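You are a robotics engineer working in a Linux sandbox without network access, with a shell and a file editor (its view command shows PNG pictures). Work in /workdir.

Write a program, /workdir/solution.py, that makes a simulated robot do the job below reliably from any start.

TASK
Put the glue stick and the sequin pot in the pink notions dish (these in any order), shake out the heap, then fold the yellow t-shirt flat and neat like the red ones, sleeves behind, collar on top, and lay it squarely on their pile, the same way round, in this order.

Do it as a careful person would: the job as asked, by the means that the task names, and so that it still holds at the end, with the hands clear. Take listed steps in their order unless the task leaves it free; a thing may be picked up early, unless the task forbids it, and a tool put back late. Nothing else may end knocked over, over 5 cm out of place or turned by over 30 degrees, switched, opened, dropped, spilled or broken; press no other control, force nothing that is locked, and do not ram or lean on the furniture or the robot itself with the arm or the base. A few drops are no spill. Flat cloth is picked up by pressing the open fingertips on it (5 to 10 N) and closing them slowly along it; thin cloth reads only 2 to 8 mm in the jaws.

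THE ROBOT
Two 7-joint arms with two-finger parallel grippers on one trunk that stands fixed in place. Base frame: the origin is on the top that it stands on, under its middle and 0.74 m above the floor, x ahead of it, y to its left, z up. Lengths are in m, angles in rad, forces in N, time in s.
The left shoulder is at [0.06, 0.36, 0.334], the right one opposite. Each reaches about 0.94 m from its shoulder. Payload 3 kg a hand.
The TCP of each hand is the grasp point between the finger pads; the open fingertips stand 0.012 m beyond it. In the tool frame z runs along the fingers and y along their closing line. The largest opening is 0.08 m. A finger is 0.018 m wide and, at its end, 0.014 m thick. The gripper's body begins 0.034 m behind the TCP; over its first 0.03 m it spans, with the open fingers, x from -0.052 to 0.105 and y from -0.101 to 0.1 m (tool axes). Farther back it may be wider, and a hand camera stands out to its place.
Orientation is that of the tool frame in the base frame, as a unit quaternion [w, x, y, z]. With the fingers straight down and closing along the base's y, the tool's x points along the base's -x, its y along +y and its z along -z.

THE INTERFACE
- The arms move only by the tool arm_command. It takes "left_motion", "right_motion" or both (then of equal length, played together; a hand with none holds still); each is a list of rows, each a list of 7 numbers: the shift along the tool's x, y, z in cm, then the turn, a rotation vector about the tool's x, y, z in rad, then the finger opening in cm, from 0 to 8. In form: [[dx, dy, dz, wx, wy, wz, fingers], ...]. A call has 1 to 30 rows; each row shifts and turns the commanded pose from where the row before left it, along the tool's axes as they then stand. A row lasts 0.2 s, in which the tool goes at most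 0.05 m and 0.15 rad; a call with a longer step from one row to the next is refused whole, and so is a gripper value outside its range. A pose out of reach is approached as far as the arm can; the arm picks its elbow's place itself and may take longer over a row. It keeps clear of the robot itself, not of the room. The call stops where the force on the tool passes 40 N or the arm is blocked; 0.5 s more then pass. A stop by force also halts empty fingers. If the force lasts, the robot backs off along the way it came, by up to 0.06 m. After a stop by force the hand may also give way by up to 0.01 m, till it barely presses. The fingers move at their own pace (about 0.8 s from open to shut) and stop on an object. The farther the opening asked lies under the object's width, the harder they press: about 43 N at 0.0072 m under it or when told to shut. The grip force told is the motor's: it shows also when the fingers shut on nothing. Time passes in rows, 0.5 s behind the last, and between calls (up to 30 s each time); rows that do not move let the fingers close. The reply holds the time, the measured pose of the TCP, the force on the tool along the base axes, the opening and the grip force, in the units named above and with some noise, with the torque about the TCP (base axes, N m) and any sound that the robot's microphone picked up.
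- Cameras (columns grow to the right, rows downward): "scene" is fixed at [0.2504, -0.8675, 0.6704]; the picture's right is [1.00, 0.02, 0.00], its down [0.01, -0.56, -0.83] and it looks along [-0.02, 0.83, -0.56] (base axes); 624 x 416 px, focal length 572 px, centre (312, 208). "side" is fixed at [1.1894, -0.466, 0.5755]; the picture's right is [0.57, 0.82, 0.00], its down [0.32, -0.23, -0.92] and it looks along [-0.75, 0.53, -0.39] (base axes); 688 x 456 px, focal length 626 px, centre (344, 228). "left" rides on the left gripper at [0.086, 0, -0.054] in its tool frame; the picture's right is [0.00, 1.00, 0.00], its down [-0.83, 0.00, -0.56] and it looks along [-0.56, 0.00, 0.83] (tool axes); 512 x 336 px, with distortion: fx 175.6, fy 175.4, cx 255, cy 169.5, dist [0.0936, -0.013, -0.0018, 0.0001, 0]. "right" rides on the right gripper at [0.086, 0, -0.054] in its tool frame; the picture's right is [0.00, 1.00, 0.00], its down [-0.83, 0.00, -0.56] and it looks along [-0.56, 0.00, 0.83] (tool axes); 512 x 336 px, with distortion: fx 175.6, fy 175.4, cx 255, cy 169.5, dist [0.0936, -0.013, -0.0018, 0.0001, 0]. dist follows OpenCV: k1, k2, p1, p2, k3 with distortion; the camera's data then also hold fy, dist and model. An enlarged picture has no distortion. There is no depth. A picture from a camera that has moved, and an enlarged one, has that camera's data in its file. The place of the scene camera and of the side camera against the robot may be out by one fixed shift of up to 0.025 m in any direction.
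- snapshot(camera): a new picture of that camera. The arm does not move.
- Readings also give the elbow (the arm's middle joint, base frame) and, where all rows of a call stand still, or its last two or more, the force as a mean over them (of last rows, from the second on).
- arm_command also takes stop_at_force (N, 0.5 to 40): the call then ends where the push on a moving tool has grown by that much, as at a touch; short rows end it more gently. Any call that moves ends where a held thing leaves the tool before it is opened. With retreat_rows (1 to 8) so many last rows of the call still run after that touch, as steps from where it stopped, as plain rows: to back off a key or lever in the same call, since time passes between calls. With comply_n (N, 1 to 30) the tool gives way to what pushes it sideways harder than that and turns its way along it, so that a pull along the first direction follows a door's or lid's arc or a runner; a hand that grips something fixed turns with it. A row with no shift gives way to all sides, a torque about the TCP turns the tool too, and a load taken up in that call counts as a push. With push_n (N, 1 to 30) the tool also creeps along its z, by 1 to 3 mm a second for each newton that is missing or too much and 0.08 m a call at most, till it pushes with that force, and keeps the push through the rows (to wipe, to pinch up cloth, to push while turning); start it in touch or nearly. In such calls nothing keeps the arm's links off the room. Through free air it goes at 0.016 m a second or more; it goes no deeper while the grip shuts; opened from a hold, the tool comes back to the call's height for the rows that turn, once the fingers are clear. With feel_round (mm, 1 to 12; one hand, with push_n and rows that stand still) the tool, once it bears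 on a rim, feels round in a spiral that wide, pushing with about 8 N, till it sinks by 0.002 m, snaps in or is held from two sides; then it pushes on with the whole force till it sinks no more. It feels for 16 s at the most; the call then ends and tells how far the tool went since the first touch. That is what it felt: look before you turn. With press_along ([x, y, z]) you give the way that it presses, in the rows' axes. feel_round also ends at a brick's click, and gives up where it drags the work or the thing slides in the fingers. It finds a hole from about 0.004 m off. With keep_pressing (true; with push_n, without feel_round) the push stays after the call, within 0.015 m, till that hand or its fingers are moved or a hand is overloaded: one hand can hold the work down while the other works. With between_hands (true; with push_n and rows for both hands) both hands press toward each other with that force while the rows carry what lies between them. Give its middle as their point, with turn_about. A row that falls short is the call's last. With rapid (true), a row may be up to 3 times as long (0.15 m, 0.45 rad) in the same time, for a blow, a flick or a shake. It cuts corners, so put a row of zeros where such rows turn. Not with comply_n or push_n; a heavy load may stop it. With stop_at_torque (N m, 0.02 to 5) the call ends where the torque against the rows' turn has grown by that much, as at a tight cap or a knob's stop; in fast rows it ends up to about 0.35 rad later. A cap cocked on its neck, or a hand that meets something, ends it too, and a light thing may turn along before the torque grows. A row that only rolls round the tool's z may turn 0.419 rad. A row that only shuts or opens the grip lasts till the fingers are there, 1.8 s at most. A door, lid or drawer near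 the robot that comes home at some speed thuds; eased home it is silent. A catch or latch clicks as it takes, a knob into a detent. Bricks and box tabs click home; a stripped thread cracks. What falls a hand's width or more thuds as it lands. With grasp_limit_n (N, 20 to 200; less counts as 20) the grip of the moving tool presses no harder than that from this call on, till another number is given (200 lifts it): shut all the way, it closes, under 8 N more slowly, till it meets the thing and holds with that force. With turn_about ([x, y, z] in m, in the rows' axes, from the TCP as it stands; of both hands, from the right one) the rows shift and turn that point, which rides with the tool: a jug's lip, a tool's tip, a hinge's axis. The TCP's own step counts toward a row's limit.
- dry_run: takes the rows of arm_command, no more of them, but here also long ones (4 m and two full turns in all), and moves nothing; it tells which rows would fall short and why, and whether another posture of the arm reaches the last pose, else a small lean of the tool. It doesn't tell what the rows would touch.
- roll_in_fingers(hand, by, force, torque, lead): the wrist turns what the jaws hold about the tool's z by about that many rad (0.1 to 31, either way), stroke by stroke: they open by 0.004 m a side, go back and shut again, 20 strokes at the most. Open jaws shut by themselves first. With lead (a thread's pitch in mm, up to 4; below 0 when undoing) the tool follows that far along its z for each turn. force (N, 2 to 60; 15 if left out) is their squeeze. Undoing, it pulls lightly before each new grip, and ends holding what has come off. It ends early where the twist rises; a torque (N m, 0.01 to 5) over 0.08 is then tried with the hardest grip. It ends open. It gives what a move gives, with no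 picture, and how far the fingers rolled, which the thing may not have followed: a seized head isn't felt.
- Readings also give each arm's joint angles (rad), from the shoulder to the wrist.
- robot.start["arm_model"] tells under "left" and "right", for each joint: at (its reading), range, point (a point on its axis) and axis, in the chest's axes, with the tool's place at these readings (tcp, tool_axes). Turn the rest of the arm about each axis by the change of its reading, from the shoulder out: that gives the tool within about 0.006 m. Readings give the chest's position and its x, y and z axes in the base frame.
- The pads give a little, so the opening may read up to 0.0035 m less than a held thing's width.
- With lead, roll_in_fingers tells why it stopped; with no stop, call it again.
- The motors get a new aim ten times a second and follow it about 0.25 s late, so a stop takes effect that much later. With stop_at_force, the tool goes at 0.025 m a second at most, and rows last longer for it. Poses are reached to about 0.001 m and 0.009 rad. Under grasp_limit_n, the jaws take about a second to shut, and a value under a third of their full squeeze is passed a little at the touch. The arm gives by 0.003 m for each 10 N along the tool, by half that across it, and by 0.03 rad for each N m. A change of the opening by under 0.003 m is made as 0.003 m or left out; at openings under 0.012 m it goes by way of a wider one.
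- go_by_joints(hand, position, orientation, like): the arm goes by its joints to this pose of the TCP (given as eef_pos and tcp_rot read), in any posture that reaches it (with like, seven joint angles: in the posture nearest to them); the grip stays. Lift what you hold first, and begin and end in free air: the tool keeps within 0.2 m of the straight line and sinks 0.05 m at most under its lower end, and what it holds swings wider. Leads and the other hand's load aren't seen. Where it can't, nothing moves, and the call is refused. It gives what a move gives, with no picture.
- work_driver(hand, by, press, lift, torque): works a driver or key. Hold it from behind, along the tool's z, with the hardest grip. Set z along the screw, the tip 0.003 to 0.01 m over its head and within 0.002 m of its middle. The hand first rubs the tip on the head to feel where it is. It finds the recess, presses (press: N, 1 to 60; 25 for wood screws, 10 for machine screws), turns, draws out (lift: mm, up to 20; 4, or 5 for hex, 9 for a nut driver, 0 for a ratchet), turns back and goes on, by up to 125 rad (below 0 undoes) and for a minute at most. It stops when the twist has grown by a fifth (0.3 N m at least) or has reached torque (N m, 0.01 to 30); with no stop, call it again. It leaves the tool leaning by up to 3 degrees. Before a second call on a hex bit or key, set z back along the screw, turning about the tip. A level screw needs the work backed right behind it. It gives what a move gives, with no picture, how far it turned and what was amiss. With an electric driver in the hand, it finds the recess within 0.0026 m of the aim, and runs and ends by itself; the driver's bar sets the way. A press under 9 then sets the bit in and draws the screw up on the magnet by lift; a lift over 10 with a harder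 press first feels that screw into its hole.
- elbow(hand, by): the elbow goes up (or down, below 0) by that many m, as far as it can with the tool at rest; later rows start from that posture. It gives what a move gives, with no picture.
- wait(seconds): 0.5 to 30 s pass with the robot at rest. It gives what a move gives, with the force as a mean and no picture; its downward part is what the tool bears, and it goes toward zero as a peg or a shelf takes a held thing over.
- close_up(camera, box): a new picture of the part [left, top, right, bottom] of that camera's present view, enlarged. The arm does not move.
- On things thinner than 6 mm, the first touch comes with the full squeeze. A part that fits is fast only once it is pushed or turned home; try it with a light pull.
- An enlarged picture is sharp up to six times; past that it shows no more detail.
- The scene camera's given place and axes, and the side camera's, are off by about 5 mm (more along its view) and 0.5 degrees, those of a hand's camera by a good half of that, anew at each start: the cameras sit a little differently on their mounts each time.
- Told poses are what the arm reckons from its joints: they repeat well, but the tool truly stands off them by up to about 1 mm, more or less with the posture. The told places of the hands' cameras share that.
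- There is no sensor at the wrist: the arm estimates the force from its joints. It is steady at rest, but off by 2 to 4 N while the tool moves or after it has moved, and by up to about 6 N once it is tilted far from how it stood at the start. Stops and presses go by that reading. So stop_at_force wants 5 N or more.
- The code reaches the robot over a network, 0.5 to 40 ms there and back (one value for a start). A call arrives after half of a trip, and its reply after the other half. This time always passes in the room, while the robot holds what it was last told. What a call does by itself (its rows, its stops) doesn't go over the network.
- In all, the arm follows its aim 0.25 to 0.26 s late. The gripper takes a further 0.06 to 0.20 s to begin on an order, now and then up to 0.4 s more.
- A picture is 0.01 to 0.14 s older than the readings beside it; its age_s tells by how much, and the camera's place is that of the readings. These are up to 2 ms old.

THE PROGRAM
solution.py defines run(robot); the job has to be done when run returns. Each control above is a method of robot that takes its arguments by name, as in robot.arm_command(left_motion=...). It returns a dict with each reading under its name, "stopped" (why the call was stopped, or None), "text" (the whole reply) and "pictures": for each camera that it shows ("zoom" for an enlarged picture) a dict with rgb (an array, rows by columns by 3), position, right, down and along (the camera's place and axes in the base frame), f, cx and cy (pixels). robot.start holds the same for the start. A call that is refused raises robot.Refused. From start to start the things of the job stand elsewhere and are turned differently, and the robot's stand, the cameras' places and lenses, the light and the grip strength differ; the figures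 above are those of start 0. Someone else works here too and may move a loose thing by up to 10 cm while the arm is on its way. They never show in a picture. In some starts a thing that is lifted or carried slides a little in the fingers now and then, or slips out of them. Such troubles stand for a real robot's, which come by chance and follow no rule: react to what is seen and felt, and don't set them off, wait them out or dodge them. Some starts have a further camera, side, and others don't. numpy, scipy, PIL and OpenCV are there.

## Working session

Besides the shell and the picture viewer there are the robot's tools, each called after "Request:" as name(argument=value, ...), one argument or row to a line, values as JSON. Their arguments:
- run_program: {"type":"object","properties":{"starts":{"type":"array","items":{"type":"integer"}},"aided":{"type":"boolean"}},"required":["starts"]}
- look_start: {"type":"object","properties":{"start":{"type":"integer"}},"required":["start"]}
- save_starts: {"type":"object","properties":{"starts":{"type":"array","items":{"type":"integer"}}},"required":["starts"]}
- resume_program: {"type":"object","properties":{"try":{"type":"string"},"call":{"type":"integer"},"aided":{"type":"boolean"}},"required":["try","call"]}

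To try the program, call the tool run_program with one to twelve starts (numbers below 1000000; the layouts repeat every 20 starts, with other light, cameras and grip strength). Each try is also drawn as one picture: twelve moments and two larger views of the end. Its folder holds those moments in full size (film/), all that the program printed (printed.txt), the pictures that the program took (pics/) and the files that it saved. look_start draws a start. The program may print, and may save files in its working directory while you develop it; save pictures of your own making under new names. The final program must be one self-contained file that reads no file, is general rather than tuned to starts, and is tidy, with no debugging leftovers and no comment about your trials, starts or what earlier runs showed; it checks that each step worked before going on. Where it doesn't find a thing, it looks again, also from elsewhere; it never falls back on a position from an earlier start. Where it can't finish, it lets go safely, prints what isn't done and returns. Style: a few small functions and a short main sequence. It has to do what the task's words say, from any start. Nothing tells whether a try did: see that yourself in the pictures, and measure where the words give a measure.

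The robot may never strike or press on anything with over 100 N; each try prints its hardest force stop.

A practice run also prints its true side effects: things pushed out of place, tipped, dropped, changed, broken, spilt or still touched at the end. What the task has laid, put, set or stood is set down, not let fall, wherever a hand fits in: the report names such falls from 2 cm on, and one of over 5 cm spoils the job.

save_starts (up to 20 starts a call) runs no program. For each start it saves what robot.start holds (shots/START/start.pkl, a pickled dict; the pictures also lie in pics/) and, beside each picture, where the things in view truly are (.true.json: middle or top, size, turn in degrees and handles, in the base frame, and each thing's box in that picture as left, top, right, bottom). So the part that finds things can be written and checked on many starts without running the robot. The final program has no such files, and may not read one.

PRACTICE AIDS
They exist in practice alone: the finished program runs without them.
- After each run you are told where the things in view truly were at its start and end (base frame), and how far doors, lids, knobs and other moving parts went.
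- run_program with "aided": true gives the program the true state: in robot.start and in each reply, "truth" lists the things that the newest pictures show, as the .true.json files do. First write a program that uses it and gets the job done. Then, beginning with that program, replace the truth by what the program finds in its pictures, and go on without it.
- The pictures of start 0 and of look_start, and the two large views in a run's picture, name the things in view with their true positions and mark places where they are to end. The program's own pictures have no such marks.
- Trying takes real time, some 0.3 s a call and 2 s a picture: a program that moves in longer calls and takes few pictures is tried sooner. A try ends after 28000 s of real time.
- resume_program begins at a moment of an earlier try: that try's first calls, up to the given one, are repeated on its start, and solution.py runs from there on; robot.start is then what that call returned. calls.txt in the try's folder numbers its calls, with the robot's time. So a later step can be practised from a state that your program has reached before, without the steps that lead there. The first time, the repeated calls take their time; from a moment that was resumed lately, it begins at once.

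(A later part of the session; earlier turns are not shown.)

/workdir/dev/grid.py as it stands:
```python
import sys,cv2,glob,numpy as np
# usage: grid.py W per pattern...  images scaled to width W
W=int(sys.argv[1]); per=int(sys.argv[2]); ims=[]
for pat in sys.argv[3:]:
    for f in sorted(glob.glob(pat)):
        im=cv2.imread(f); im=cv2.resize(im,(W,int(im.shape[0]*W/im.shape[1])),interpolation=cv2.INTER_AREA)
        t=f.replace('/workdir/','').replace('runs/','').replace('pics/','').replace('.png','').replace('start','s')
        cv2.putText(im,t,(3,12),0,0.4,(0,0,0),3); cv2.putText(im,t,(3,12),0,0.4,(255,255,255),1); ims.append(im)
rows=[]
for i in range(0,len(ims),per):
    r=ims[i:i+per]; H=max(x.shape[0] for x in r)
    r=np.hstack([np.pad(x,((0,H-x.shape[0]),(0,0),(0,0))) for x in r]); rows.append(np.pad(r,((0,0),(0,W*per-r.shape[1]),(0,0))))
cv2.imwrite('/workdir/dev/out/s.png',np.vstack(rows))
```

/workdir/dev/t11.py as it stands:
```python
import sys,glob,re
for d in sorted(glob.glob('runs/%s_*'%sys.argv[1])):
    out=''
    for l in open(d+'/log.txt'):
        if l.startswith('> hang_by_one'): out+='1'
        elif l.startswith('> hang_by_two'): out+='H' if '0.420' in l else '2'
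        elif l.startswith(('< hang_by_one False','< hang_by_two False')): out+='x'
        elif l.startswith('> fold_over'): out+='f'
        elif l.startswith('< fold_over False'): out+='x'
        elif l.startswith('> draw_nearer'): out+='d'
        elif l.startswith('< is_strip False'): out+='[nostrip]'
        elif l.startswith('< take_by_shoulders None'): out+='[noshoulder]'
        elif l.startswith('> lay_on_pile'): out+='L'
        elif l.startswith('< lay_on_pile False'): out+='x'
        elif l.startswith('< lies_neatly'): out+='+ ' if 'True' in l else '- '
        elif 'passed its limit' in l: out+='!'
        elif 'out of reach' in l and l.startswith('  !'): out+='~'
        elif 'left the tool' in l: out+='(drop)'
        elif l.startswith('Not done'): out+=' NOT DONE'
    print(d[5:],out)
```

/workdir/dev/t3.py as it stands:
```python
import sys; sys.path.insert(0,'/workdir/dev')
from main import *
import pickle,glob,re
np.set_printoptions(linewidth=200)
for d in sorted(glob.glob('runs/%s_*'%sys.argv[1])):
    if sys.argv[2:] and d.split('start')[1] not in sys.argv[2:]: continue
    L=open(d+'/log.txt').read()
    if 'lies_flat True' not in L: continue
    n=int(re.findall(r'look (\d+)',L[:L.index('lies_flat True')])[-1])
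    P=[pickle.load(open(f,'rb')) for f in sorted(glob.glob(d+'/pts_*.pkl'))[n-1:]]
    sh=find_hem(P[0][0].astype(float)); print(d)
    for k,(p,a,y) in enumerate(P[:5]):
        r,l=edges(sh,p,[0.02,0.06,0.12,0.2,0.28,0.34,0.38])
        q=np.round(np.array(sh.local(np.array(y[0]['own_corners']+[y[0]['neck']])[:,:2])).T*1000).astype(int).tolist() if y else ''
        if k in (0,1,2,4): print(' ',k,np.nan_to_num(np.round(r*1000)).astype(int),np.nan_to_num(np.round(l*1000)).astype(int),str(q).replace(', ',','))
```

Request:
run_program(
  starts=[243,257,206,263,266,278,261,265,267,270,272,273],
  aided=true,
)

```text
start 243: the program ran to its end; ended at 508 s after 264 calls; force stops 0; side effects: none; picture: runs/034_start243/film.png
truly, at the start (base frame, m): glue stick middle [0.649, 0.111, 0.036], turned 110.0 degrees; pink notions dish top [0.539, -0.247, 0.004], turned 100.0 degrees; sequin pot middle [0.594, 0.536, 0.015], turned 71.0 degrees; yellow t-shirt middle [0.603, 0.329, 0.032], its own corners (two of the hem, then the upper outer ends) [[0.524, 0.325, 0.001], [0.596, 0.334, 0.001], [0.652, 0.231, 0.001], [0.548, 0.406, 0.001]], the middle of its top edge [0.687, 0.307, 0.005], 21% lying open; folded red t-shirt middle [0.504, -0.045, 0.031], turned 87.0 degrees; folded red t-shirt middle [0.506, -0.033, 0.01], turned 84.0 degrees; notions dish middle [0.539, -0.247, 0.014], turned 100.0 degrees
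truly, at the end (base frame, m): glue stick middle [0.56, -0.224, 0.04], turned 53.0 degrees; pink notions dish top [0.539, -0.247, 0.004], turned 100.0 degrees; sequin pot middle [0.506, -0.237, 0.019], turned -28.0 degrees; yellow t-shirt middle [0.512, -0.045, 0.053], its own corners (two of the hem, then the upper outer ends) [[0.453, -0.069, 0.048], [0.45, -0.008, 0.048], [0.472, 0.047, 0.05], [0.457, -0.091, 0.055]], the middle of its top edge [0.385, -0.035, 0.036], 31% lying open; folded red t-shirt middle [0.504, -0.045, 0.031], turned 87.0 degrees; folded red t-shirt middle [0.506, -0.033, 0.01], turned 84.0 degrees; notions dish middle [0.539, -0.247, 0.014], turned 100.0 degrees
truly, parts that move: brown carton back bottom flap turns from 90 (shut) to 0 (open) degrees: 0 at the start, 0 to 0 on the way, 0 at the end; brown carton right bottom flap turns from 90 (shut) to 0 (open) degrees: -0 at the start, -0 to -0 on the way, -0 at the end; brown carton front bottom flap turns from 90 (shut) to 0 (open) degrees: 0 at the start, 0 to 0 on the way, 0 at the end; brown carton left bottom flap turns from 90 (shut) to 0 (open) degrees: 0 at the start, 0 to 0 on the way, 0 at the end; quilting frame front left post lock turns from 0 (shut) to 80 (open) degrees: -0 at the start, -0 to -0 on the way, -0 at the end

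start 257: the program ran to its end; ended at 324 s after 203 calls; force stops 0; side effects: none; picture: runs/034_start257/film.png
truly, at the start (base frame, m): glue stick middle [0.445, 0.002, 0.036], turned 30.0 degrees; pink notions dish top [0.138, -0.207, 0.004], turned 41.0 degrees; sequin pot middle [0.728, 0.305, 0.015], turned 63.0 degrees; yellow t-shirt middle [0.571, 0.151, 0.032], its own corners (two of the hem, then the upper outer ends) [[0.63, 0.099, 0.001], [0.573, 0.143, 0.001], [0.606, 0.256, 0.001], [0.556, 0.058, 0.001]], the middle of its top edge [0.528, 0.226, 0.005], 21% lying open
truly, at the end (base frame, m): glue stick middle [0.157, -0.221, 0.04], turned -67.0 degrees; pink notions dish top [0.138, -0.207, 0.004], turned 41.0 degrees; sequin pot middle [0.125, -0.179, 0.019], turned -72.0 degrees; yellow t-shirt middle [0.263, -0.058, 0.053], its own corners (two of the hem, then the upper outer ends) [[0.193, -0.036, 0.051], [0.267, 0.021, 0.046], [0.294, 0.024, 0.054], [0.18, -0.069, 0.048]], the middle of its top edge [0.168, 0.038, 0.032], 34% lying open; folded red t-shirt middle [0.261, -0.052, 0.031], turned 46.0 degrees; folded red t-shirt middle [0.267, -0.046, 0.01], turned 43.0 degrees; notions dish middle [0.138, -0.207, 0.014], turned 41.0 degrees
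truly, parts that move: quilting frame front left post lock turns from 0 (shut) to 80 (open) degrees: -0 at the start, -0 to -0 on the way, -0 at the end

start 206: the program ran to its end; ended at 274 s after 157 calls; force stops 0; side effects: none; picture: runs/034_start206/film.png
truly, at the start (base frame, m): glue stick middle [0.486, 0.183, 0.036], turned 73.0 degrees; pink notions dish top [0.381, -0.191, 0.004], turned 86.0 degrees; sequin pot middle [0.444, 0.574, 0.015], turned 102.0 degrees; yellow t-shirt middle [0.447, 0.361, 0.032], its own corners (two of the hem, then the upper outer ends) [[0.526, 0.365, 0.001], [0.454, 0.356, 0.001], [0.398, 0.459, 0.001], [0.502, 0.284, 0.001]], the middle of its top edge [0.363, 0.383, 0.005], 21% lying open; folded red t-shirt middle [0.392, 0.014, 0.031], turned 90.0 degrees; folded red t-shirt middle [0.393, 0.023, 0.01], turned 88.0 degrees; notions dish middle [0.381, -0.191, 0.014], turned 86.0 degrees
truly, at the end (base frame, m): glue stick middle [0.408, -0.179, 0.04], turned 4.0 degrees; pink notions dish top [0.381, -0.191, 0.004], turned 86.0 degrees; sequin pot middle [0.352, -0.181, 0.019], turned -20.0 degrees; yellow t-shirt middle [0.444, 0.349, 0.008], its own corners (two of the hem, then the upper outer ends) [[0.225, 0.299, 0.009], [0.227, 0.347, 0.018], [0.549, 0.321, 0.023], [0.525, 0.413, 0.018]], the middle of its top edge [0.639, 0.387, 0.003], 46% lying open
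truly, parts that move: quilting frame front left post lock turns from 0 (shut) to 80 (open) degrees: -0 at the start, -0 to -0 on the way, -0 at the end

start 263: the program ran to its end; ended at 825 s after 420 calls; force stops 9, the hardest at 40 N; side effects: none; picture: runs/034_start263/film.png
truly, at the start (base frame, m): glue stick middle [0.649, 0.111, 0.036], turned 110.0 degrees; pink notions dish top [0.539, -0.247, 0.004], turned 100.0 degrees; sequin pot middle [0.594, 0.536, 0.015], turned 71.0 degrees; yellow t-shirt middle [0.603, 0.329, 0.032], its own corners (two of the hem, then the upper outer ends) [[0.524, 0.325, 0.001], [0.596, 0.334, 0.001], [0.652, 0.231, 0.001], [0.548, 0.406, 0.001]], the middle of its top edge [0.687, 0.307, 0.005], 21% lying open; folded red t-shirt middle [0.504, -0.045, 0.031], turned 87.0 degrees; folded red t-shirt middle [0.506, -0.033, 0.01], turned 84.0 degrees; notions dish middle [0.539, -0.247, 0.014], turned 100.0 degrees
truly, at the end (base frame, m): glue stick middle [0.565, -0.225, 0.04], turned 54.0 degrees; pink notions dish top [0.539, -0.247, 0.004], turned 100.0 degrees; sequin pot middle [0.511, -0.24, 0.019], turned -34.0 degrees; yellow t-shirt middle [0.539, 0.265, 0.007], its own corners (two of the hem, then the upper outer ends) [[0.326, 0.297, 0.019], [0.356, 0.368, 0.006], [0.643, 0.224, 0.023], [0.573, 0.053, 0.001]], the middle of its top edge [0.735, 0.255, 0.002], 62% lying open
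truly, parts that move: quilting frame front left post lock turns from 0 (shut) to 80 (open) degrees: -0 at the start, -0 to -0 on the way, -0 at the end

start 266: the program ran to its end; ended at 392 s after 223 calls; force stops 0; side effects: none; picture: runs/034_start266/film.png
truly, at the start (base frame, m): glue stick middle [0.486, 0.183, 0.036], turned 73.0 degrees; pink notions dish top [0.381, -0.191, 0.004], turned 86.0 degrees; sequin pot middle [0.444, 0.574, 0.015], turned 102.0 degrees; yellow t-shirt middle [0.447, 0.361, 0.032], its own corners (two of the hem, then the upper outer ends) [[0.526, 0.366, 0.001], [0.454, 0.356, 0.001], [0.397, 0.459, 0.001], [0.502, 0.284, 0.001]], the middle of its top edge [0.363, 0.383, 0.005], 21% lying open; folded red t-shirt middle [0.392, 0.014, 0.031], turned 90.0 degrees; folded red t-shirt middle [0.393, 0.023, 0.01], turned 88.0 degrees; notions dish middle [0.381, -0.191, 0.014], turned 86.0 degrees
truly, at the end (base frame, m): glue stick middle [0.405, -0.181, 0.04], turned 3.0 degrees; pink notions dish top [0.381, -0.191, 0.004], turned 86.0 degrees; sequin pot middle [0.352, -0.182, 0.019], turned -19.0 degrees; yellow t-shirt middle [0.391, 0.005, 0.052], its own corners (two of the hem, then the upper outer ends) [[0.315, -0.037, 0.047], [0.329, 0.018, 0.057], [0.341, 0.09, 0.043], [0.349, 0.046, 0.062]], the middle of its top edge [0.271, 0.028, 0.032], 30% lying open; folded red t-shirt middle [0.392, 0.014, 0.031], turned 90.0 degrees; folded red t-shirt middle [0.393, 0.023, 0.01], turned 88.0 degrees; notions dish middle [0.381, -0.191, 0.014], turned 86.0 degrees
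truly, parts that move: quilting frame front left post lock turns from 0 (shut) to 80 (open) degrees: -0 at the start, -0 to -0 on the way, -0 at the end

start 278: the program ran to its end; ended at 436 s after 242 calls; force stops 0; side effects: none; picture: runs/034_start278/film.png
truly, at the start (base frame, m): glue stick middle [0.463, 0.183, 0.036], turned 95.0 degrees; pink notions dish top [0.38, -0.194, 0.004], turned 89.0 degrees; sequin pot middle [0.436, 0.607, 0.015], turned 99.0 degrees; yellow t-shirt middle [0.447, 0.361, 0.032], its own corners (two of the hem, then the upper outer ends) [[0.526, 0.365, 0.001], [0.454, 0.356, 0.001], [0.398, 0.459, 0.001], [0.502, 0.284, 0.001]], the middle of its top edge [0.363, 0.383, 0.005], 21% lying open; folded red t-shirt middle [0.379, 0.003, 0.031], turned 79.0 degrees; folded red t-shirt middle [0.382, 0.016, 0.01], turned 77.0 degrees; notions dish middle [0.38, -0.194, 0.014], turned 89.0 degrees
truly, at the end (base frame, m): glue stick middle [0.41, -0.179, 0.04], turned 28.0 degrees; pink notions dish top [0.38, -0.194, 0.004], turned 89.0 degrees; sequin pot middle [0.357, -0.183, 0.019], turned -25.0 degrees; yellow t-shirt middle [0.394, -0.005, 0.055], its own corners (two of the hem, then the upper outer ends) [[0.356, -0.009, 0.048], [0.368, 0.052, 0.049], [0.361, 0.037, 0.043], [0.358, 0.035, 0.055]], the middle of its top edge [0.28, 0.017, 0.061], 29% lying open; folded red t-shirt middle [0.379, 0.003, 0.031], turned 79.0 degrees; folded red t-shirt middle [0.382, 0.016, 0.01], turned 77.0 degrees; notions dish middle [0.38, -0.194, 0.014], turned 89.0 degrees
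truly, parts that move: quilting frame front left post lock turns from 0 (shut) to 80 (open) degrees: -0 at the start, -0 to -0 on the way, -0 at the end

start 261: the program ran to its end; ended at 324 s after 194 calls; force stops 0; side effects: none; picture: runs/034_start261/film.png
truly, at the start (base frame, m): glue stick middle [0.534, 0.017, 0.036], turned 39.0 degrees; pink notions dish top [0.22, -0.214, 0.004], turned 43.0 degrees; sequin pot middle [0.829, 0.309, 0.015], turned 78.0 degrees; yellow t-shirt middle [0.642, 0.151, 0.032], its own corners (two of the hem, then the upper outer ends) [[0.701, 0.099, 0.001], [0.644, 0.143, 0.001], [0.676, 0.255, 0.001], [0.626, 0.058, 0.001]], the middle of its top edge [0.598, 0.226, 0.005], 21% lying open; folded red t-shirt middle [0.334, -0.059, 0.031], turned 40.0 degrees; folded red t-shirt middle [0.345, -0.051, 0.01], turned 37.0 degrees
truly, at the end (base frame, m): glue stick middle [0.25, -0.22, 0.04], turned -61.0 degrees; pink notions dish top [0.22, -0.214, 0.004], turned 43.0 degrees; sequin pot middle [0.211, -0.181, 0.019], turned -55.0 degrees; yellow t-shirt middle [0.34, -0.059, 0.052], its own corners (two of the hem, then the upper outer ends) [[0.29, -0.011, 0.05], [0.331, 0.031, 0.049], [0.299, -0.056, 0.054], [0.337, 0.007, 0.054]], the middle of its top edge [0.268, 0.038, 0.043], 30% lying open; folded red t-shirt middle [0.334, -0.059, 0.031], turned 40.0 degrees; folded red t-shirt middle [0.345, -0.051, 0.01], turned 37.0 degrees; notions dish middle [0.22, -0.214, 0.014], turned 43.0 degrees
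truly, parts that move: brown carton back bottom flap turns from 90 (shut) to 0 (open) degrees: 0 at the start, 0 to 0 on the way, 0 at the end; brown carton right bottom flap turns from 90 (shut) to 0 (open) degrees: -0 at the start, -0 to -0 on the way, -0 at the end; brown carton front bottom flap turns from 90 (shut) to 0 (open) degrees: 0 at the start, 0 to 0 on the way, 0 at the end; brown carton left bottom flap turns from 90 (shut) to 0 (open) degrees: 0 at the start, 0 to 0 on the way, 0 at the end; quilting frame front left post lock turns from 0 (shut) to 80 (open) degrees: -0 at the start, -0 to -0 on the way, -0 at the end

start 265: the program ran to its end; ended at 393 s after 203 calls; force stops 0; side effects: none; picture: runs/034_start265/film.png
truly, at the start (base frame, m): glue stick middle [0.531, -0.01, 0.036], turned 10.0 degrees; pink notions dish top [0.217, -0.215, 0.004], turned 43.0 degrees; sequin pot middle [0.813, 0.315, 0.015], turned 54.0 degrees; yellow t-shirt middle [0.659, 0.16, 0.032], its own corners (two of the hem, then the upper outer ends) [[0.6, 0.212, 0.001], [0.658, 0.168, 0.001], [0.625, 0.056, 0.001], [0.675, 0.253, 0.001]], the middle of its top edge [0.703, 0.085, 0.005], 21% lying open; quilting frame back left post lock middle [0.659, 1.046, 0.125], turned to -0.0 degrees (shut 0.0, open 80.0); quilting frame front left post lock middle [0.848, 0.871, 0.125], turned to -0.0 degrees (shut 0.0, open 80.0); quilting frame left rail knob middle [0.861, 0.929, 0.215], turned to 0.0 degrees (shut 0.0, open 180.0); folded red t-shirt middle [0.343, -0.067, 0.031], turned 38.0 degrees; folded red t-shirt middle [0.355, -0.059, 0.01], turned 36.0 degrees
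truly, at the end (base frame, m): glue stick middle [0.242, -0.219, 0.04], turned -89.0 degrees; pink notions dish top [0.216, -0.214, 0.004], turned 43.0 degrees; sequin pot middle [0.204, -0.181, 0.019], turned -79.0 degrees; yellow t-shirt middle [0.569, 0.207, 0.01], its own corners (two of the hem, then the upper outer ends) [[0.397, 0.157, 0.008], [0.377, 0.33, 0.007], [0.634, 0.112, 0.037], [0.588, 0.162, 0.023]], the middle of its top edge [0.736, 0.134, 0.002], 48% lying open
truly, parts that move: quilting frame back left post lock turns from 0 (shut) to 80 (open) degrees: -0 at the start, -0 to -0 on the way, -0 at the end; quilting frame front left post lock turns from 0 (shut) to 80 (open) degrees: -0 at the start, -0 to -0 on the way, -0 at the end; quilting frame left rail knob turns from 0 (shut) to 180 (open) degrees: 0 at the start, 0 to 0 on the way, 0 at the end; brown carton back bottom flap turns from 90 (shut) to 0 (open) degrees: 0 at the start, 0 to 0 on the way, 0 at the end; brown carton right bottom flap turns from 90 (shut) to 0 (open) degrees: -0 at the start, -0 to -0 on the way, -0 at the end; brown carton front bottom flap turns from 90 (shut) to 0 (open) degrees: 0 at the start, 0 to 0 on the way, 0 at the end; brown carton left bottom flap turns from 90 (shut) to 0 (open) degrees: 0 at the start, 0 to 0 on the way, 0 at the end

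start 267: the program ran to its end; ended at 348 s after 200 calls; force stops 0; side effects: none; picture: runs/034_start267/film.png
truly, at the start (base frame, m): glue stick middle [0.525, 0.003, 0.036], turned 35.0 degrees; pink notions dish top [0.22, -0.215, 0.004], turned 47.0 degrees; sequin pot middle [0.801, 0.304, 0.015], turned 34.0 degrees; yellow t-shirt middle [0.642, 0.151, 0.032], its own corners (two of the hem, then the upper outer ends) [[0.701, 0.099, 0.001], [0.644, 0.143, 0.001], [0.676, 0.256, 0.001], [0.626, 0.058, 0.001]], the middle of its top edge [0.598, 0.226, 0.005], 21% lying open; quilting frame back left post lock middle [0.659, 1.046, 0.125], turned to -0.0 degrees (shut 0.0, open 80.0); quilting frame left rail knob middle [0.861, 0.929, 0.215], turned to 0.0 degrees (shut 0.0, open 180.0); folded red t-shirt middle [0.346, -0.065, 0.031], turned 57.0 degrees; folded red t-shirt middle [0.346, -0.062, 0.01], turned 55.0 degrees; quilting frame front left post lock middle [0.848, 0.871, 0.125], turned to -0.0 degrees (shut 0.0, open 80.0); notions dish middle [0.22, -0.215, 0.014], turned 47.0 degrees
truly, at the end (base frame, m): glue stick middle [0.251, -0.22, 0.04], turned -61.0 degrees; pink notions dish top [0.22, -0.215, 0.004], turned 47.0 degrees; sequin pot middle [0.211, -0.184, 0.019], turned -97.0 degrees; yellow t-shirt middle [0.348, -0.07, 0.053], its own corners (two of the hem, then the upper outer ends) [[0.276, -0.057, 0.054], [0.312, -0.014, 0.05], [0.286, -0.045, 0.05], [0.331, -0.007, 0.057]], the middle of its top edge [0.249, 0.004, 0.033], 30% lying open; folded red t-shirt middle [0.346, -0.065, 0.031], turned 57.0 degrees; folded red t-shirt middle [0.346, -0.062, 0.01], turned 55.0 degrees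; notions dish middle [0.22, -0.215, 0.014], turned 47.0 degrees
truly, parts that move: quilting frame back left post lock turns from 0 (shut) to 80 (open) degrees: -0 at the start, -0 to -0 on the way, -0 at the end; quilting frame left rail knob turns from 0 (shut) to 180 (open) degrees: 0 at the start, 0 to 0 on the way, 0 at the end; quilting frame front left post lock turns from 0 (shut) to 80 (open) degrees: -0 at the start, -0 to -0 on the way, -0 at the end

start 270: the program ran to its end; ended at 444 s after 247 calls; force stops 0; side effects: none; picture: runs/034_start270/film.png
truly, at the start (base frame, m): glue stick middle [0.494, -0.034, 0.036], turned 38.0 degrees; pink notions dish top [0.183, -0.249, 0.004], turned 49.0 degrees; sequin pot middle [0.793, 0.271, 0.015], turned 68.0 degrees; yellow t-shirt middle [0.624, 0.125, 0.032], its own corners (two of the hem, then the upper outer ends) [[0.565, 0.177, 0.001], [0.622, 0.133, 0.001], [0.589, 0.02, 0.001], [0.639, 0.218, 0.001]], the middle of its top edge [0.667, 0.05, 0.005], 21% lying open
truly, at the end (base frame, m): glue stick middle [0.206, -0.257, 0.04], turned -51.0 degrees; pink notions dish top [0.183, -0.249, 0.004], turned 49.0 degrees; sequin pot middle [0.166, -0.224, 0.019], turned -48.0 degrees; yellow t-shirt middle [0.304, -0.099, 0.052], its own corners (two of the hem, then the upper outer ends) [[0.232, -0.088, 0.048], [0.281, -0.025, 0.047], [0.253, -0.055, 0.044], [0.29, -0.031, 0.06]], the middle of its top edge [0.219, -0.026, 0.023], 30% lying open; folded red t-shirt middle [0.313, -0.1, 0.031], turned 53.0 degrees; folded red t-shirt middle [0.314, -0.096, 0.01], turned 50.0 degrees; notions dish middle [0.183, -0.249, 0.014], turned 49.0 degrees
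truly, parts that move: quilting frame front left post lock turns from 0 (shut) to 80 (open) degrees: -0 at the start, -0 to -0 on the way, -0 at the end

start 272: the program ran to its end; ended at 507 s after 250 calls; force stops 0; side effects: none; picture: runs/034_start272/film.png
truly, at the start (base frame, m): glue stick middle [0.529, -0.009, 0.036], turned 48.0 degrees; pink notions dish top [0.211, -0.206, 0.004], turned 34.0 degrees; sequin pot middle [0.806, 0.32, 0.015], turned 27.0 degrees; yellow t-shirt middle [0.659, 0.16, 0.032], its own corners (two of the hem, then the upper outer ends) [[0.6, 0.212, 0.001], [0.658, 0.168, 0.001], [0.625, 0.056, 0.001], [0.675, 0.253, 0.001]], the middle of its top edge [0.703, 0.085, 0.005], 21% lying open; quilting frame back left post lock middle [0.659, 1.046, 0.125], turned to -0.0 degrees (shut 0.0, open 80.0); quilting frame left rail knob middle [0.861, 0.929, 0.215], turned to 0.0 degrees (shut 0.0, open 180.0); quilting frame front left post lock middle [0.848, 0.871, 0.125], turned to -0.0 degrees (shut 0.0, open 80.0); folded red t-shirt middle [0.348, -0.056, 0.031], turned 48.0 degrees; folded red t-shirt middle [0.352, -0.05, 0.01], turned 45.0 degrees
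truly, at the end (base frame, m): glue stick middle [0.239, -0.218, 0.04], turned -60.0 degrees; pink notions dish top [0.211, -0.206, 0.004], turned 34.0 degrees; sequin pot middle [0.205, -0.177, 0.019], turned -108.0 degrees; yellow t-shirt middle [0.562, 0.252, 0.009], its own corners (two of the hem, then the upper outer ends) [[0.361, 0.333, 0.015], [0.371, 0.363, 0.007], [0.658, 0.184, 0.024], [0.672, 0.231, 0.018]], the middle of its top edge [0.732, 0.158, 0.002], 48% lying open
truly, parts that move: quilting frame back left post lock turns from 0 (shut) to 80 (open) degrees: -0 at the start, -0 to -0 on the way, -0 at the end; quilting frame left rail knob turns from 0 (shut) to 180 (open) degrees: 0 at the start, 0 to 0 on the way, 0 at the end; quilting frame front left post lock turns from 0 (shut) to 80 (open) degrees: -0 at the start, -0 to -0 on the way, -0 at the end; brown carton back wall turns from 90 (shut) to 0 (open) degrees: 178 at the start, 178 to 178 on the way, 178 at the end; brown carton back bottom flap turns from 90 (shut) to 0 (open) degrees: 0 at the start, 0 to 0 on the way, 0 at the end; brown carton right bottom flap turns from 90 (shut) to 0 (open) degrees: -0 at the start, -0 to -0 on the way, -0 at the end; brown carton left wall turns from 90 (shut) to 0 (open) degrees: 2 at the start, 2 to 2 on the way, 2 at the end; brown carton front bottom flap turns from 90 (shut) to 0 (open) degrees: 0 at the start, 0 to 0 on the way, 0 at the end

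start 273: the program ran to its end; ended at 463 s after 260 calls; force stops 0; side effects: none; picture: runs/034_start273/film.png
truly, at the start (base frame, m): glue stick middle [0.53, 0.002, 0.036], turned 51.0 degrees; pink notions dish top [0.213, -0.207, 0.004], turned 60.0 degrees; sequin pot middle [0.784, 0.312, 0.015], turned 47.0 degrees; yellow t-shirt middle [0.659, 0.16, 0.032], its own corners (two of the hem, then the upper outer ends) [[0.6, 0.212, 0.001], [0.658, 0.168, 0.001], [0.625, 0.056, 0.001], [0.675, 0.253, 0.001]], the middle of its top edge [0.703, 0.085, 0.005], 21% lying open; quilting frame back left post lock middle [0.659, 1.046, 0.125], turned to -0.0 degrees (shut 0.0, open 80.0); folded red t-shirt middle [0.337, -0.027, 0.031], turned 47.0 degrees; folded red t-shirt middle [0.343, -0.022, 0.01], turned 44.0 degrees; quilting frame left rail knob middle [0.861, 0.929, 0.215], turned to 0.0 degrees (shut 0.0, open 180.0); quilting frame front left post lock middle [0.848, 0.871, 0.125], turned to -0.0 degrees (shut 0.0, open 80.0); notions dish middle [0.213, -0.207, 0.014], turned 60.0 degrees; label feeder middle [0.424, -0.042, -0.117], turned 45.0 degrees
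truly, at the end (base frame, m): glue stick middle [0.241, -0.205, 0.04], turned -32.0 degrees; pink notions dish top [0.213, -0.207, 0.004], turned 60.0 degrees; sequin pot middle [0.193, -0.179, 0.019], turned -69.0 degrees; yellow t-shirt middle [0.336, -0.039, 0.053], its own corners (two of the hem, then the upper outer ends) [[0.265, -0.007, 0.061], [0.302, 0.041, 0.047], [0.294, -0.008, 0.046], [0.337, -0.046, 0.056]], the middle of its top edge [0.265, 0.049, 0.043], 28% lying open; folded red t-shirt middle [0.337, -0.028, 0.031], turned 47.0 degrees; folded red t-shirt middle [0.343, -0.022, 0.01], turned 44.0 degrees; notions dish middle [0.213, -0.207, 0.014], turned 60.0 degrees
truly, parts that move: quilting frame back left post lock turns from 0 (shut) to 80 (open) degrees: -0 at the start, -0 to -0 on the way, -0 at the end; quilting frame left rail knob turns from 0 (shut) to 180 (open) degrees: 0 at the start, 0 to 0 on the way, 0 at the end; quilting frame front left post lock turns from 0 (shut) to 80 (open) degrees: -0 at the start, -0 to -0 on the way, -0 at the end; brown carton back bottom flap turns from 90 (shut) to 0 (open) degrees: 0 at the start, 0 to 0 on the way, 0 at the end; brown carton right bottom flap turns from 90 (shut) to 0 (open) degrees: -0 at the start, -0 to -0 on the way, -0 at the end; brown carton front bottom flap turns from 90 (shut) to 0 (open) degrees: 0 at the start, 0 to 0 on the way, 0 at the end; brown carton left bottom flap turns from 90 (shut) to 0 (open) degrees: 0 at the start, 0 to 0 on the way, 0 at the end
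```

```bash
cd /workdir; python3 dev/t11.py 034; python3 dev/t3.py 034 2>&1 | cut -c1-220 | tail -40; for s in 206 263 265 272; do echo == $s; grep -v "^   #" runs/034_start$s/log.txt | tail -32 | cut -c1-170; done
```

```text
034_start206 122Hffff[nostrip] NOT DONE
034_start243 1212122HffffL+ + 
034_start257 12HffffL+ -  NOT DONE
034_start261 12HffffL+ + 
034_start263 12122HxHx1212122H122Hff!xf!xf!xf!xfff!xf!xf!xf!xf!x[nostrip] NOT DONE
034_start265 12122Hffff[nostrip] NOT DONE
034_start266 122HfffxffL- -  NOT DONE
034_start267 12HffffL+ + 
034_start270 12122HffffL- + 
034_start272 121212122Hffff[nostrip] NOT DONE
034_start273 12122HffffL+ + 
034_start278 1122HffffdL- + 
runs/034_start263
  0 [-159 -154 -156 -157 -182 -149 -126] [157 155 156 156 186 216 177] [[-154,5],[149,19],[206,354],[-181,286],[1,428]]
  1 [   0 -229 -222 -215 -208 -231 -199] [  0  92  99 110 155 196 172] [[-224,58],[79,36],[192,351],[-233,323],[-29,448]]
  2 [   0 -227 -221 -214 -208 -255 -275] [  0  92  99 111 156 197 168] [[-224,58],[79,36],[192,351],[-270,376],[-27,449]]
  4 [  44 -161 -159 -180 -225 -274 -232] [ 73  85  94 106 158 194 164] [[-111,47],[70,29],[189,347],[-268,355],[-27,448]]
runs/034_start265
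  0 [-152 -150 -153 -155 -195 -141 -113] [148 149 153 154 216 228 147] [[-152,16],[144,0],[243,333],[-154,264],[5,426]]
  1 [ -14 -201 -194 -191 -193 -195 -144] [102 107 117 128 206 201 133] [[-198,57],[97,16],[233,324],[-168,276],[1,438]]
  2 [ -13 -200 -195 -191 -193 -192 -141] [102 108 118 128 208 203 134] [[-198,57],[98,15],[233,324],[-166,274],[-1,438]]
  4 [  -4  -93 -153 -106  -96 -112 -119] [100 105 116 128 207 204 133] [[-166,137],[95,14],[231,325],[-41,295],[-3,438]]
runs/034_start266
  0 [-156 -154 -156 -156 -209 -238 -157] [154 156 156 156 203 228 165] [[-150,5],[156,9],[223,328],[-231,346],[9,432]]
  1 [ -98  -98 -102 -123 -220 -195 -143] [154 155 155 158 202 226 164] [[-42,4],[156,9],[223,328],[-225,314],[8,432]]
  2 [ -95  -98  -98  -93  -95  -99 -100] [154 155 155 157 202 227 164] [[-23,11],[156,9],[223,328],[48,340],[7,431]]
  4 [-89 -92 -92 -92 -93 -95 -98] [ 80  94 109 128 227 186 139] [[-18,4],[71,2],[222,294],[50,335],[11,425]]
runs/034_start267
  0 [-160 -160 -161 -160 -215 -236 -168] [161 161 160 160 211 240 166] [[-158,5],[158,8],[227,336],[-234,341],[4,430]]
  1 [ -97  -98 -100 -122 -222 -182 -136] [156 158 158 158 211 238 164] [[-37,6],[152,3],[227,334],[-223,305],[1,428]]
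  2 [-95 -94 -93 -91 -90 -93 -93] [157 158 158 158 211 239 164] [[-26,14],[152,3],[227,334],[40,338],[-1,426]]
  4 [-88 -89 -88 -89 -90 -92 -91] [84 86 86 87 88 88 86] [[-17,9],[27,10],[-43,338],[37,339],[1,426]]
runs/034_start270
  0 [-159 -159 -159 -160 -212 -248 -178] [157 159 159 159 180 196 131] [[-156,10],[142,16],[189,350],[-240,348],[5,431]]
  1 [-157 -158 -160 -160 -210 -248 -177] [156 161 160 161 212 235 145] [[-154,9],[145,21],[232,349],[-240,348],[6,430]]
  2 [-103 -107 -109 -124 -215 -195 -146] [151 156 155 158 215 231 144] [[-44,10],[137,17],[234,342],[-228,310],[3,428]]
  4 [-88 -88 -89 -88 -90 -98 -98] [ 98 102 102 120 218 182 140] [[-17,12],[52,9],[226,309],[48,350],[3,428]]
runs/034_start272
  0 [-156 -155 -155 -156 -206 -227 -156] [153 156 155 155 202 221 134] [[-157,6],[146,-5],[216,340],[-219,331],[2,419]]
  1 [ -95 -101 -102 -121 -207 -180 -135] [151 154 156 156 202 222 134] [[-40,4],[142,-7],[216,340],[-211,303],[0,417]]
  2 [-67 -72 -79 -80 -80 -85 -87] [151 155 155 156 202 221 133] [[-27,10],[142,-7],[216,340],[40,328],[-1,416]]
  4 [-64 -69 -77 -79 -79 -85 -86] [ 63  69  75  82  89  98 104] [[-19,6],[12,0],[-11,338],[37,328],[1,415]]
runs/034_start273
  0 [-150 -152 -153 -155 -187 -195 -137] [149 152 153 153 195 212 138] [[-148,13],[141,11],[213,357],[-199,323],[-6,427]]
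  1 [-151 -153 -153 -156 -189 -188 -135] [150 154 156 157 212 226 145] [[-147,15],[144,14],[238,342],[-199,323],[-2,425]]
  2 [-152 -154 -156 -161 -207 -202 -149] [151 155 158 158 211 231 150] [[-148,18],[144,15],[238,342],[-217,314],[-2,425]]
  4 [-94 -97 -96 -95 -96 -98 -95] [147 150 153 155 211 231 150] [[-31,24],[137,10],[238,341],[23,315],[-3,424]]
runs/034_start278
  0 [-154 -155 -157 -158 -209 -241 -190] [154 154 156 159 185 210 187] [[-149,4],[146,5],[178,360],[-237,341],[11,425]]
  1 [ -98  -98 -107 -129 -218 -197 -149] [154 154 156 159 183 210 185] [[-56,1],[146,5],[178,360],[-232,307],[7,422]]
  2 [-85 -85 -84 -83 -81 -88 -90] [154 154 156 159 185 212 185] [[-16,11],[146,5],[178,360],[49,339],[5,421]]
  4 [-84 -83 -82 -82 -81 -86 -86] [73 78 82 88 91 95 99] [[-13,8],[21,5],[-16,369],[43,338],[9,420]]
== 206
> hang_by_two at #109 ( {[0.551, 0.511] [0.572, 0.232]} 0.420 3)
  pressed l lean 0.00 dz -2.8 F 3 r lean 0.01 dz -1.9 F 3
  pinch True [2.9, 2.1]
< hang_by_two True
look 6 at #122 print 0.0000
< find_hem F(0.220,0.324,7)
< lies_flat True
> draw_out_sleeves at #122 ( pts)
< draw_out_sleeves (F(0.220,0.324,7) pts)
> fold_over at #122 ( [0.268, 0.184] [0.256, 0.278] [-0.128, 0.992] 0.045)
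  pressed l lean 0.27 dz -2.4 F 0
  pinch True [2.7]
< fold_over True
look 7 at #132 print 0.0000
> fold_over at #132 ( [0.538, 0.142] [0.534, 0.413] [-0.128, 0.992] 0.070)
  pressed l lean 0.00 dz -2.2 F -0
  pinch True [2.7]
< fold_over True
look 8 at #141 print 0.0000
> fold_over at #141 ( [0.228, 0.476] [0.241, 0.374] [0.128, -0.992] 0.045)
  pressed l lean 0.52 dz -1.2 F 0
  pinch True [2.5]
< fold_over True
look 9 at #149 print 0.0000
> fold_over at #149 ( [0.48, 0.566] [0.545, 0.324] [0.128, -0.992] 0.070)
  pressed l lean 0.00 dz -2.2 F 1
  pinch True [4.0]
< fold_over True
look 10 at #157 print 0.0000
< is_strip False
Not done: t-shirt shaken out, folded and on the pile (the t-shirt does not lie neatly folded on the pile)
END [{'name': 'yellow t-shirt', 'centre': [0.444, 0.349, 0.008], 'corners': [[0.208, 0.384, 0.013], [0.226, 0.24, 0.002], [0.644, 0.308, 0.005], [0.629, 0.456, 0.005]], '
== 263
  ! #391 stopped in row 13 (left hand): the force on the tool passed its limit at 40 N (the readings are from after the stop); the commanded pose is now the measured one
  pressed l lean 0.00 dz 35.0 F 4
  pinch False [29.9]
< fold_over False
look 37 at #396 print 0.0000
> fold_over at #396 ( [0.559, 0.06] [0.646, 0.316] [0.202, 0.979] 0.070)
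  ! #397 stopped in row 13 (left hand): the force on the tool passed its limit at 40 N (the readings are from after the stop); the commanded pose is now the measured one
  pressed l lean 0.00 dz 35.4 F 3
  pinch False [29.9]
< fold_over False
look 38 at #402 print 0.0000
> fold_over at #402 ( [0.559, 0.061] [0.646, 0.316] [0.202, 0.979] 0.070)
  ! #403 stopped in row 13 (left hand): the force on the tool passed its limit at 40 N (the readings are from after the stop); the commanded pose is now the measured one
  pressed l lean 0.00 dz 34.8 F 4
  pinch False [29.9]
< fold_over False
look 39 at #408 print 0.0000
> fold_over at #408 ( [0.558, 0.061] [0.646, 0.316] [0.202, 0.979] 0.070)
  ! #409 stopped in row 13 (left hand): the force on the tool passed its limit at 40 N (the readings are from after the stop); the commanded pose is now the measured one
  pressed l lean 0.00 dz 35.1 F 6
  pinch False [29.9]
< fold_over False
look 40 at #414 print 0.0000
> fold_over at #414 ( [0.557, 0.061] [0.646, 0.316] [0.202, 0.979] 0.070)
  ! #415 stopped in row 13 (left hand): the force on the tool passed its limit at 40 N (the readings are from after the stop); the commanded pose is now the measured one
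  pressed l lean 0.00 dz 34.9 F 3
  pinch False [29.9]
< fold_over False
look 41 at #420 print 0.0000
< is_strip False
Not done: t-shirt shaken out, folded and on the pile (the t-shirt does not lie neatly folded on the pile)
END [{'name': 'yellow t-shirt', 'centre': [0.539, 0.265, 0.007], 'corners': [[0.304, 0.255, 0.013], [0.572, 0.051, 0.008], [0.746, 0.337, 0.014], [0.341, 0.407, 0.016]], 
== 265
  pressed l lean 0.00 dz -2.3 F 4
  pinch True [2.8]
look 10 at #157 print 0.0000
< find_hem F(0.368,0.313,-27)
  pressed l lean 0.00 dz -2.1 F 7
  pinch False [30.0]
look 11 at #167 print 0.0000
< find_hem F(0.370,0.313,-27)
< draw_out_sleeves (F(0.370,0.313,-27) pts)
> fold_over at #167 ( [0.327, 0.174] [0.368, 0.255] [0.452, 0.892] 0.045)
  pressed l lean 0.00 dz -2.4 F 0
  pinch True [2.9]
< fold_over True
look 12 at #176 print 0.0000
> fold_over at #176 ( [0.504, 0.033] [0.653, 0.18] [0.452, 0.892] 0.070)
  pressed l lean 0.00 dz -1.1 F 6
  pinch True [2.4]
< fold_over True
look 13 at #186 print 0.0000
> fold_over at #186 ( [0.455, 0.428] [0.416, 0.351] [-0.452, -0.892] 0.045)
  pressed l lean 0.00 dz -2.6 F 1
  pinch True [3.5]
< fold_over True
look 14 at #194 print 0.0000
> fold_over at #194 ( [0.723, 0.39] [0.625, 0.125] [-0.452, -0.892] 0.070)
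  pressed l lean 0.00 dz -2.3 F -0
  pinch True [3.2]
< fold_over True
look 15 at #203 print 0.0000
< is_strip False
Not done: t-shirt shaken out, folded and on the pile (the t-shirt does not lie neatly folded on the pile)
END [{'name': 'yellow t-shirt', 'centre': [0.569, 0.207, 0.01], 'corners': [[0.397, 0.388, 0.015], [0.397, 0.157, 0.008], [0.722, 0.08, 0.002], [0.764, 0.209, 0.006]], 't
== 272
> hang_by_two at #200 ( {[0.735, 0.342] [0.6, 0.113]} 0.420 3)
  pressed l lean 0.00 dz -2.4 F 0 r lean 0.00 dz -2.6 F 3
  pinch True [2.7, 2.3]
< hang_by_two True
look 15 at #212 print 0.0000
< find_hem F(0.365,0.353,-28)
< lies_flat True
> draw_out_sleeves at #212 ( pts)
< draw_out_sleeves (F(0.365,0.353,-28) pts)
> fold_over at #212 ( [0.316, 0.211] [0.363, 0.299] [0.47, 0.883] 0.045)
  pressed l lean 0.08 dz -2.7 F 1
  pinch True [2.7]
< fold_over True
look 16 at #222 print 0.0000
> fold_over at #222 ( [0.526, 0.03] [0.669, 0.229] [0.47, 0.883] 0.070)
  pressed l lean 0.00 dz -2.0 F 6
  pinch True [4.3]
< fold_over True
look 17 at #232 print 0.0000
> fold_over at #232 ( [0.456, 0.467] [0.413, 0.386] [-0.47, -0.883] 0.045)
  pressed l lean 0.00 dz -2.5 F 2
  pinch True [2.3]
< fold_over True
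look 18 at #242 print 0.0000
> fold_over at #242 ( [0.71, 0.406] [0.646, 0.174] [-0.47, -0.883] 0.070)
  pressed l lean 0.00 dz -2.8 F 1
  pinch True [3.1]
< fold_over True
look 19 at #250 print 0.0000
< is_strip False
Not done: t-shirt shaken out, folded and on the pile (the t-shirt does not lie neatly folded on the pile)
END [{'name': 'yellow t-shirt', 'centre': [0.562, 0.252, 0.009], 'corners': [[0.384, 0.413, 0.004], [0.325, 0.302, 0.007], [0.685, 0.084, 0.009], [0.759, 0.265, 0.007]], 
```

```bash
cd /workdir && python3 dev/grid.py 256 6 'runs/034_start206/top_0[6-9].png' 'runs/034_start206/top_10.png' 'runs/034_start265/top_08.png' 'runs/034_start265/top_09.png' 'runs/034_start265/top_1[0-4].png' 'runs/034_start265/top_15.png' 'runs/034_start272/top_1[5-9].png' 'runs/034_start263/top_2[2-7].png'; grep -n -A12 "draw_out_sleeves at" runs/034_start263/log.txt | cut -c1-200; grep -n -A16 "draw_out_sleeves at" runs/034_start265/log.txt | cut -c1-200
```

```text
413:> draw_out_sleeves at #316 ( pts)
414-   #317 n17 t662 l [0.525, 0.173, 0.018] g30.4 F[0, 0, 4] q[0.3, 0.5, 0.1, 2.3, -0.1, 0.3, -1.4]
415-   #318 n1 t662 l [0.525, 0.173, 0.017] g30.1 F[-1, 1, 5] q[0.3, 0.5, 0.1, 2.3, -0.1, 0.3, -1.4]
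416-   #319 n1 t663 l [0.525, 0.173, 0.016] g30.1 F[-1, 0, 5] q[0.3, 0.5, 0.1, 2.3, -0.1, 0.3, -1.4]
417-   #320 n1 t664 l [0.525, 0.172, 0.015] g30.1 F[-1, 0, 6] q[0.3, 0.5, 0.1, 2.3, -0.1, 0.3, -1.4]
418-  pressed l lean 0.00 dz -2.1 F 6
419-   #321 n1 t669 l [0.525, 0.173, 0.015] g3.2 F[-1, 0, 6] q[0.3, 0.5, 0.1, 2.3, -0.1, 0.3, -1.4]
420-  pinch True [3.2]
421-   #322 n6 t671 l [0.552, 0.106, 0.019] g3.2 F[0, 1, 4] q[0.4, 0.6, 0.1, 2.2, -0.1, 0.4, -1.3]
422-   #323 n1 t676 l [0.552, 0.106, 0.019] g30.1 F[0, 1, 3] q[0.4, 0.6, 0.1, 2.2, -0.1, 0.4, -1.3]
423-   #324 n3 t678 l [0.552, 0.106, 0.109] g30.1 F[-1, 2, 2] q[0.3, 0.4, 0.1, 2.2, -0.1, 0.6, -1.3]
424-   #325 n15 t682 l [0.49, 0.349, 0.471] g79.6 F[1, 1, 2] q[0.0, -0.2, -0.0, 1.9, -0.0, 1.8, 0.0]
425-look 28 at #326 print 0.0000
178:> draw_out_sleeves at #147 ( pts)
179-   #148 n18 t292 l [0.504, 0.066, 0.017] g30.0 F[-1, 4, -1] q[0.3, 0.6, 0.2, 2.2, -0.3, 0.4, -1.3]
180-   #149 n1 t293 l [0.504, 0.066, 0.016] g30.0 F[-1, 4, 0] q[0.3, 0.6, 0.2, 2.2, -0.3, 0.4, -1.3]
181-   #150 n1 t293 l [0.504, 0.066, 0.016] g29.8 F[-1, 4, 2] q[0.3, 0.6, 0.2, 2.2, -0.3, 0.4, -1.3]
182-   #151 n1 t294 l [0.504, 0.065, 0.015] g29.7 F[-1, 4, 4] q[0.3, 0.6, 0.2, 2.2, -0.3, 0.4, -1.3]
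183-  pressed l lean 0.00 dz -2.3 F 4
184-   #152 n1 t295 l [0.505, 0.065, 0.015] g2.8 F[1, 3, 3] q[0.3, 0.6, 0.2, 2.2, -0.4, 0.4, -1.3]
185-  pinch True [2.8]
186-   #153 n6 t297 l [0.52, 0.009, 0.018] g2.7 F[0, 2, 0] q[0.4, 0.7, 0.2, 2.1, -0.3, 0.5, -1.3]
187-   #154 n1 t298 l [0.52, 0.009, 0.018] g29.7 F[0, 2, 0] q[0.4, 0.7, 0.2, 2.1, -0.3, 0.5, -1.3]
188-   #155 n3 t300 l [0.52, 0.009, 0.108] g29.7 F[1, 2, 0] q[0.3, 0.5, 0.3, 2.1, -0.2, 0.6, -1.3]
189-   #156 n16 t304 l [0.522, 0.258, 0.47] g79.9 F[0, 2, -2] q[0.0, -0.1, 0.2, 1.8, 0.0, 1.8, -0.0]
190-look 10 at #157 print 0.0000
191-< find_hem F(0.368,0.313,-27)
192-   #158 n17 t309 l [0.505, 0.029, 0.018] g29.8 F[0, 3, 0] q[0.4, 0.6, 0.2, 2.2, -0.3, 0.4, -1.2]
193-   #159 n1 t309 l [0.505, 0.028, 0.016] g29.7 F[0, 4, 2] q[0.4, 0.6, 0.2, 2.1, -0.3, 0.4, -1.2]
194-   #160 n1 t310 l [0.505, 0.028, 0.016] g29.5 F[-1, 4, 4] q[0.4, 0.6, 0.2, 2.1, -0.3, 0.4, -1.2]
```

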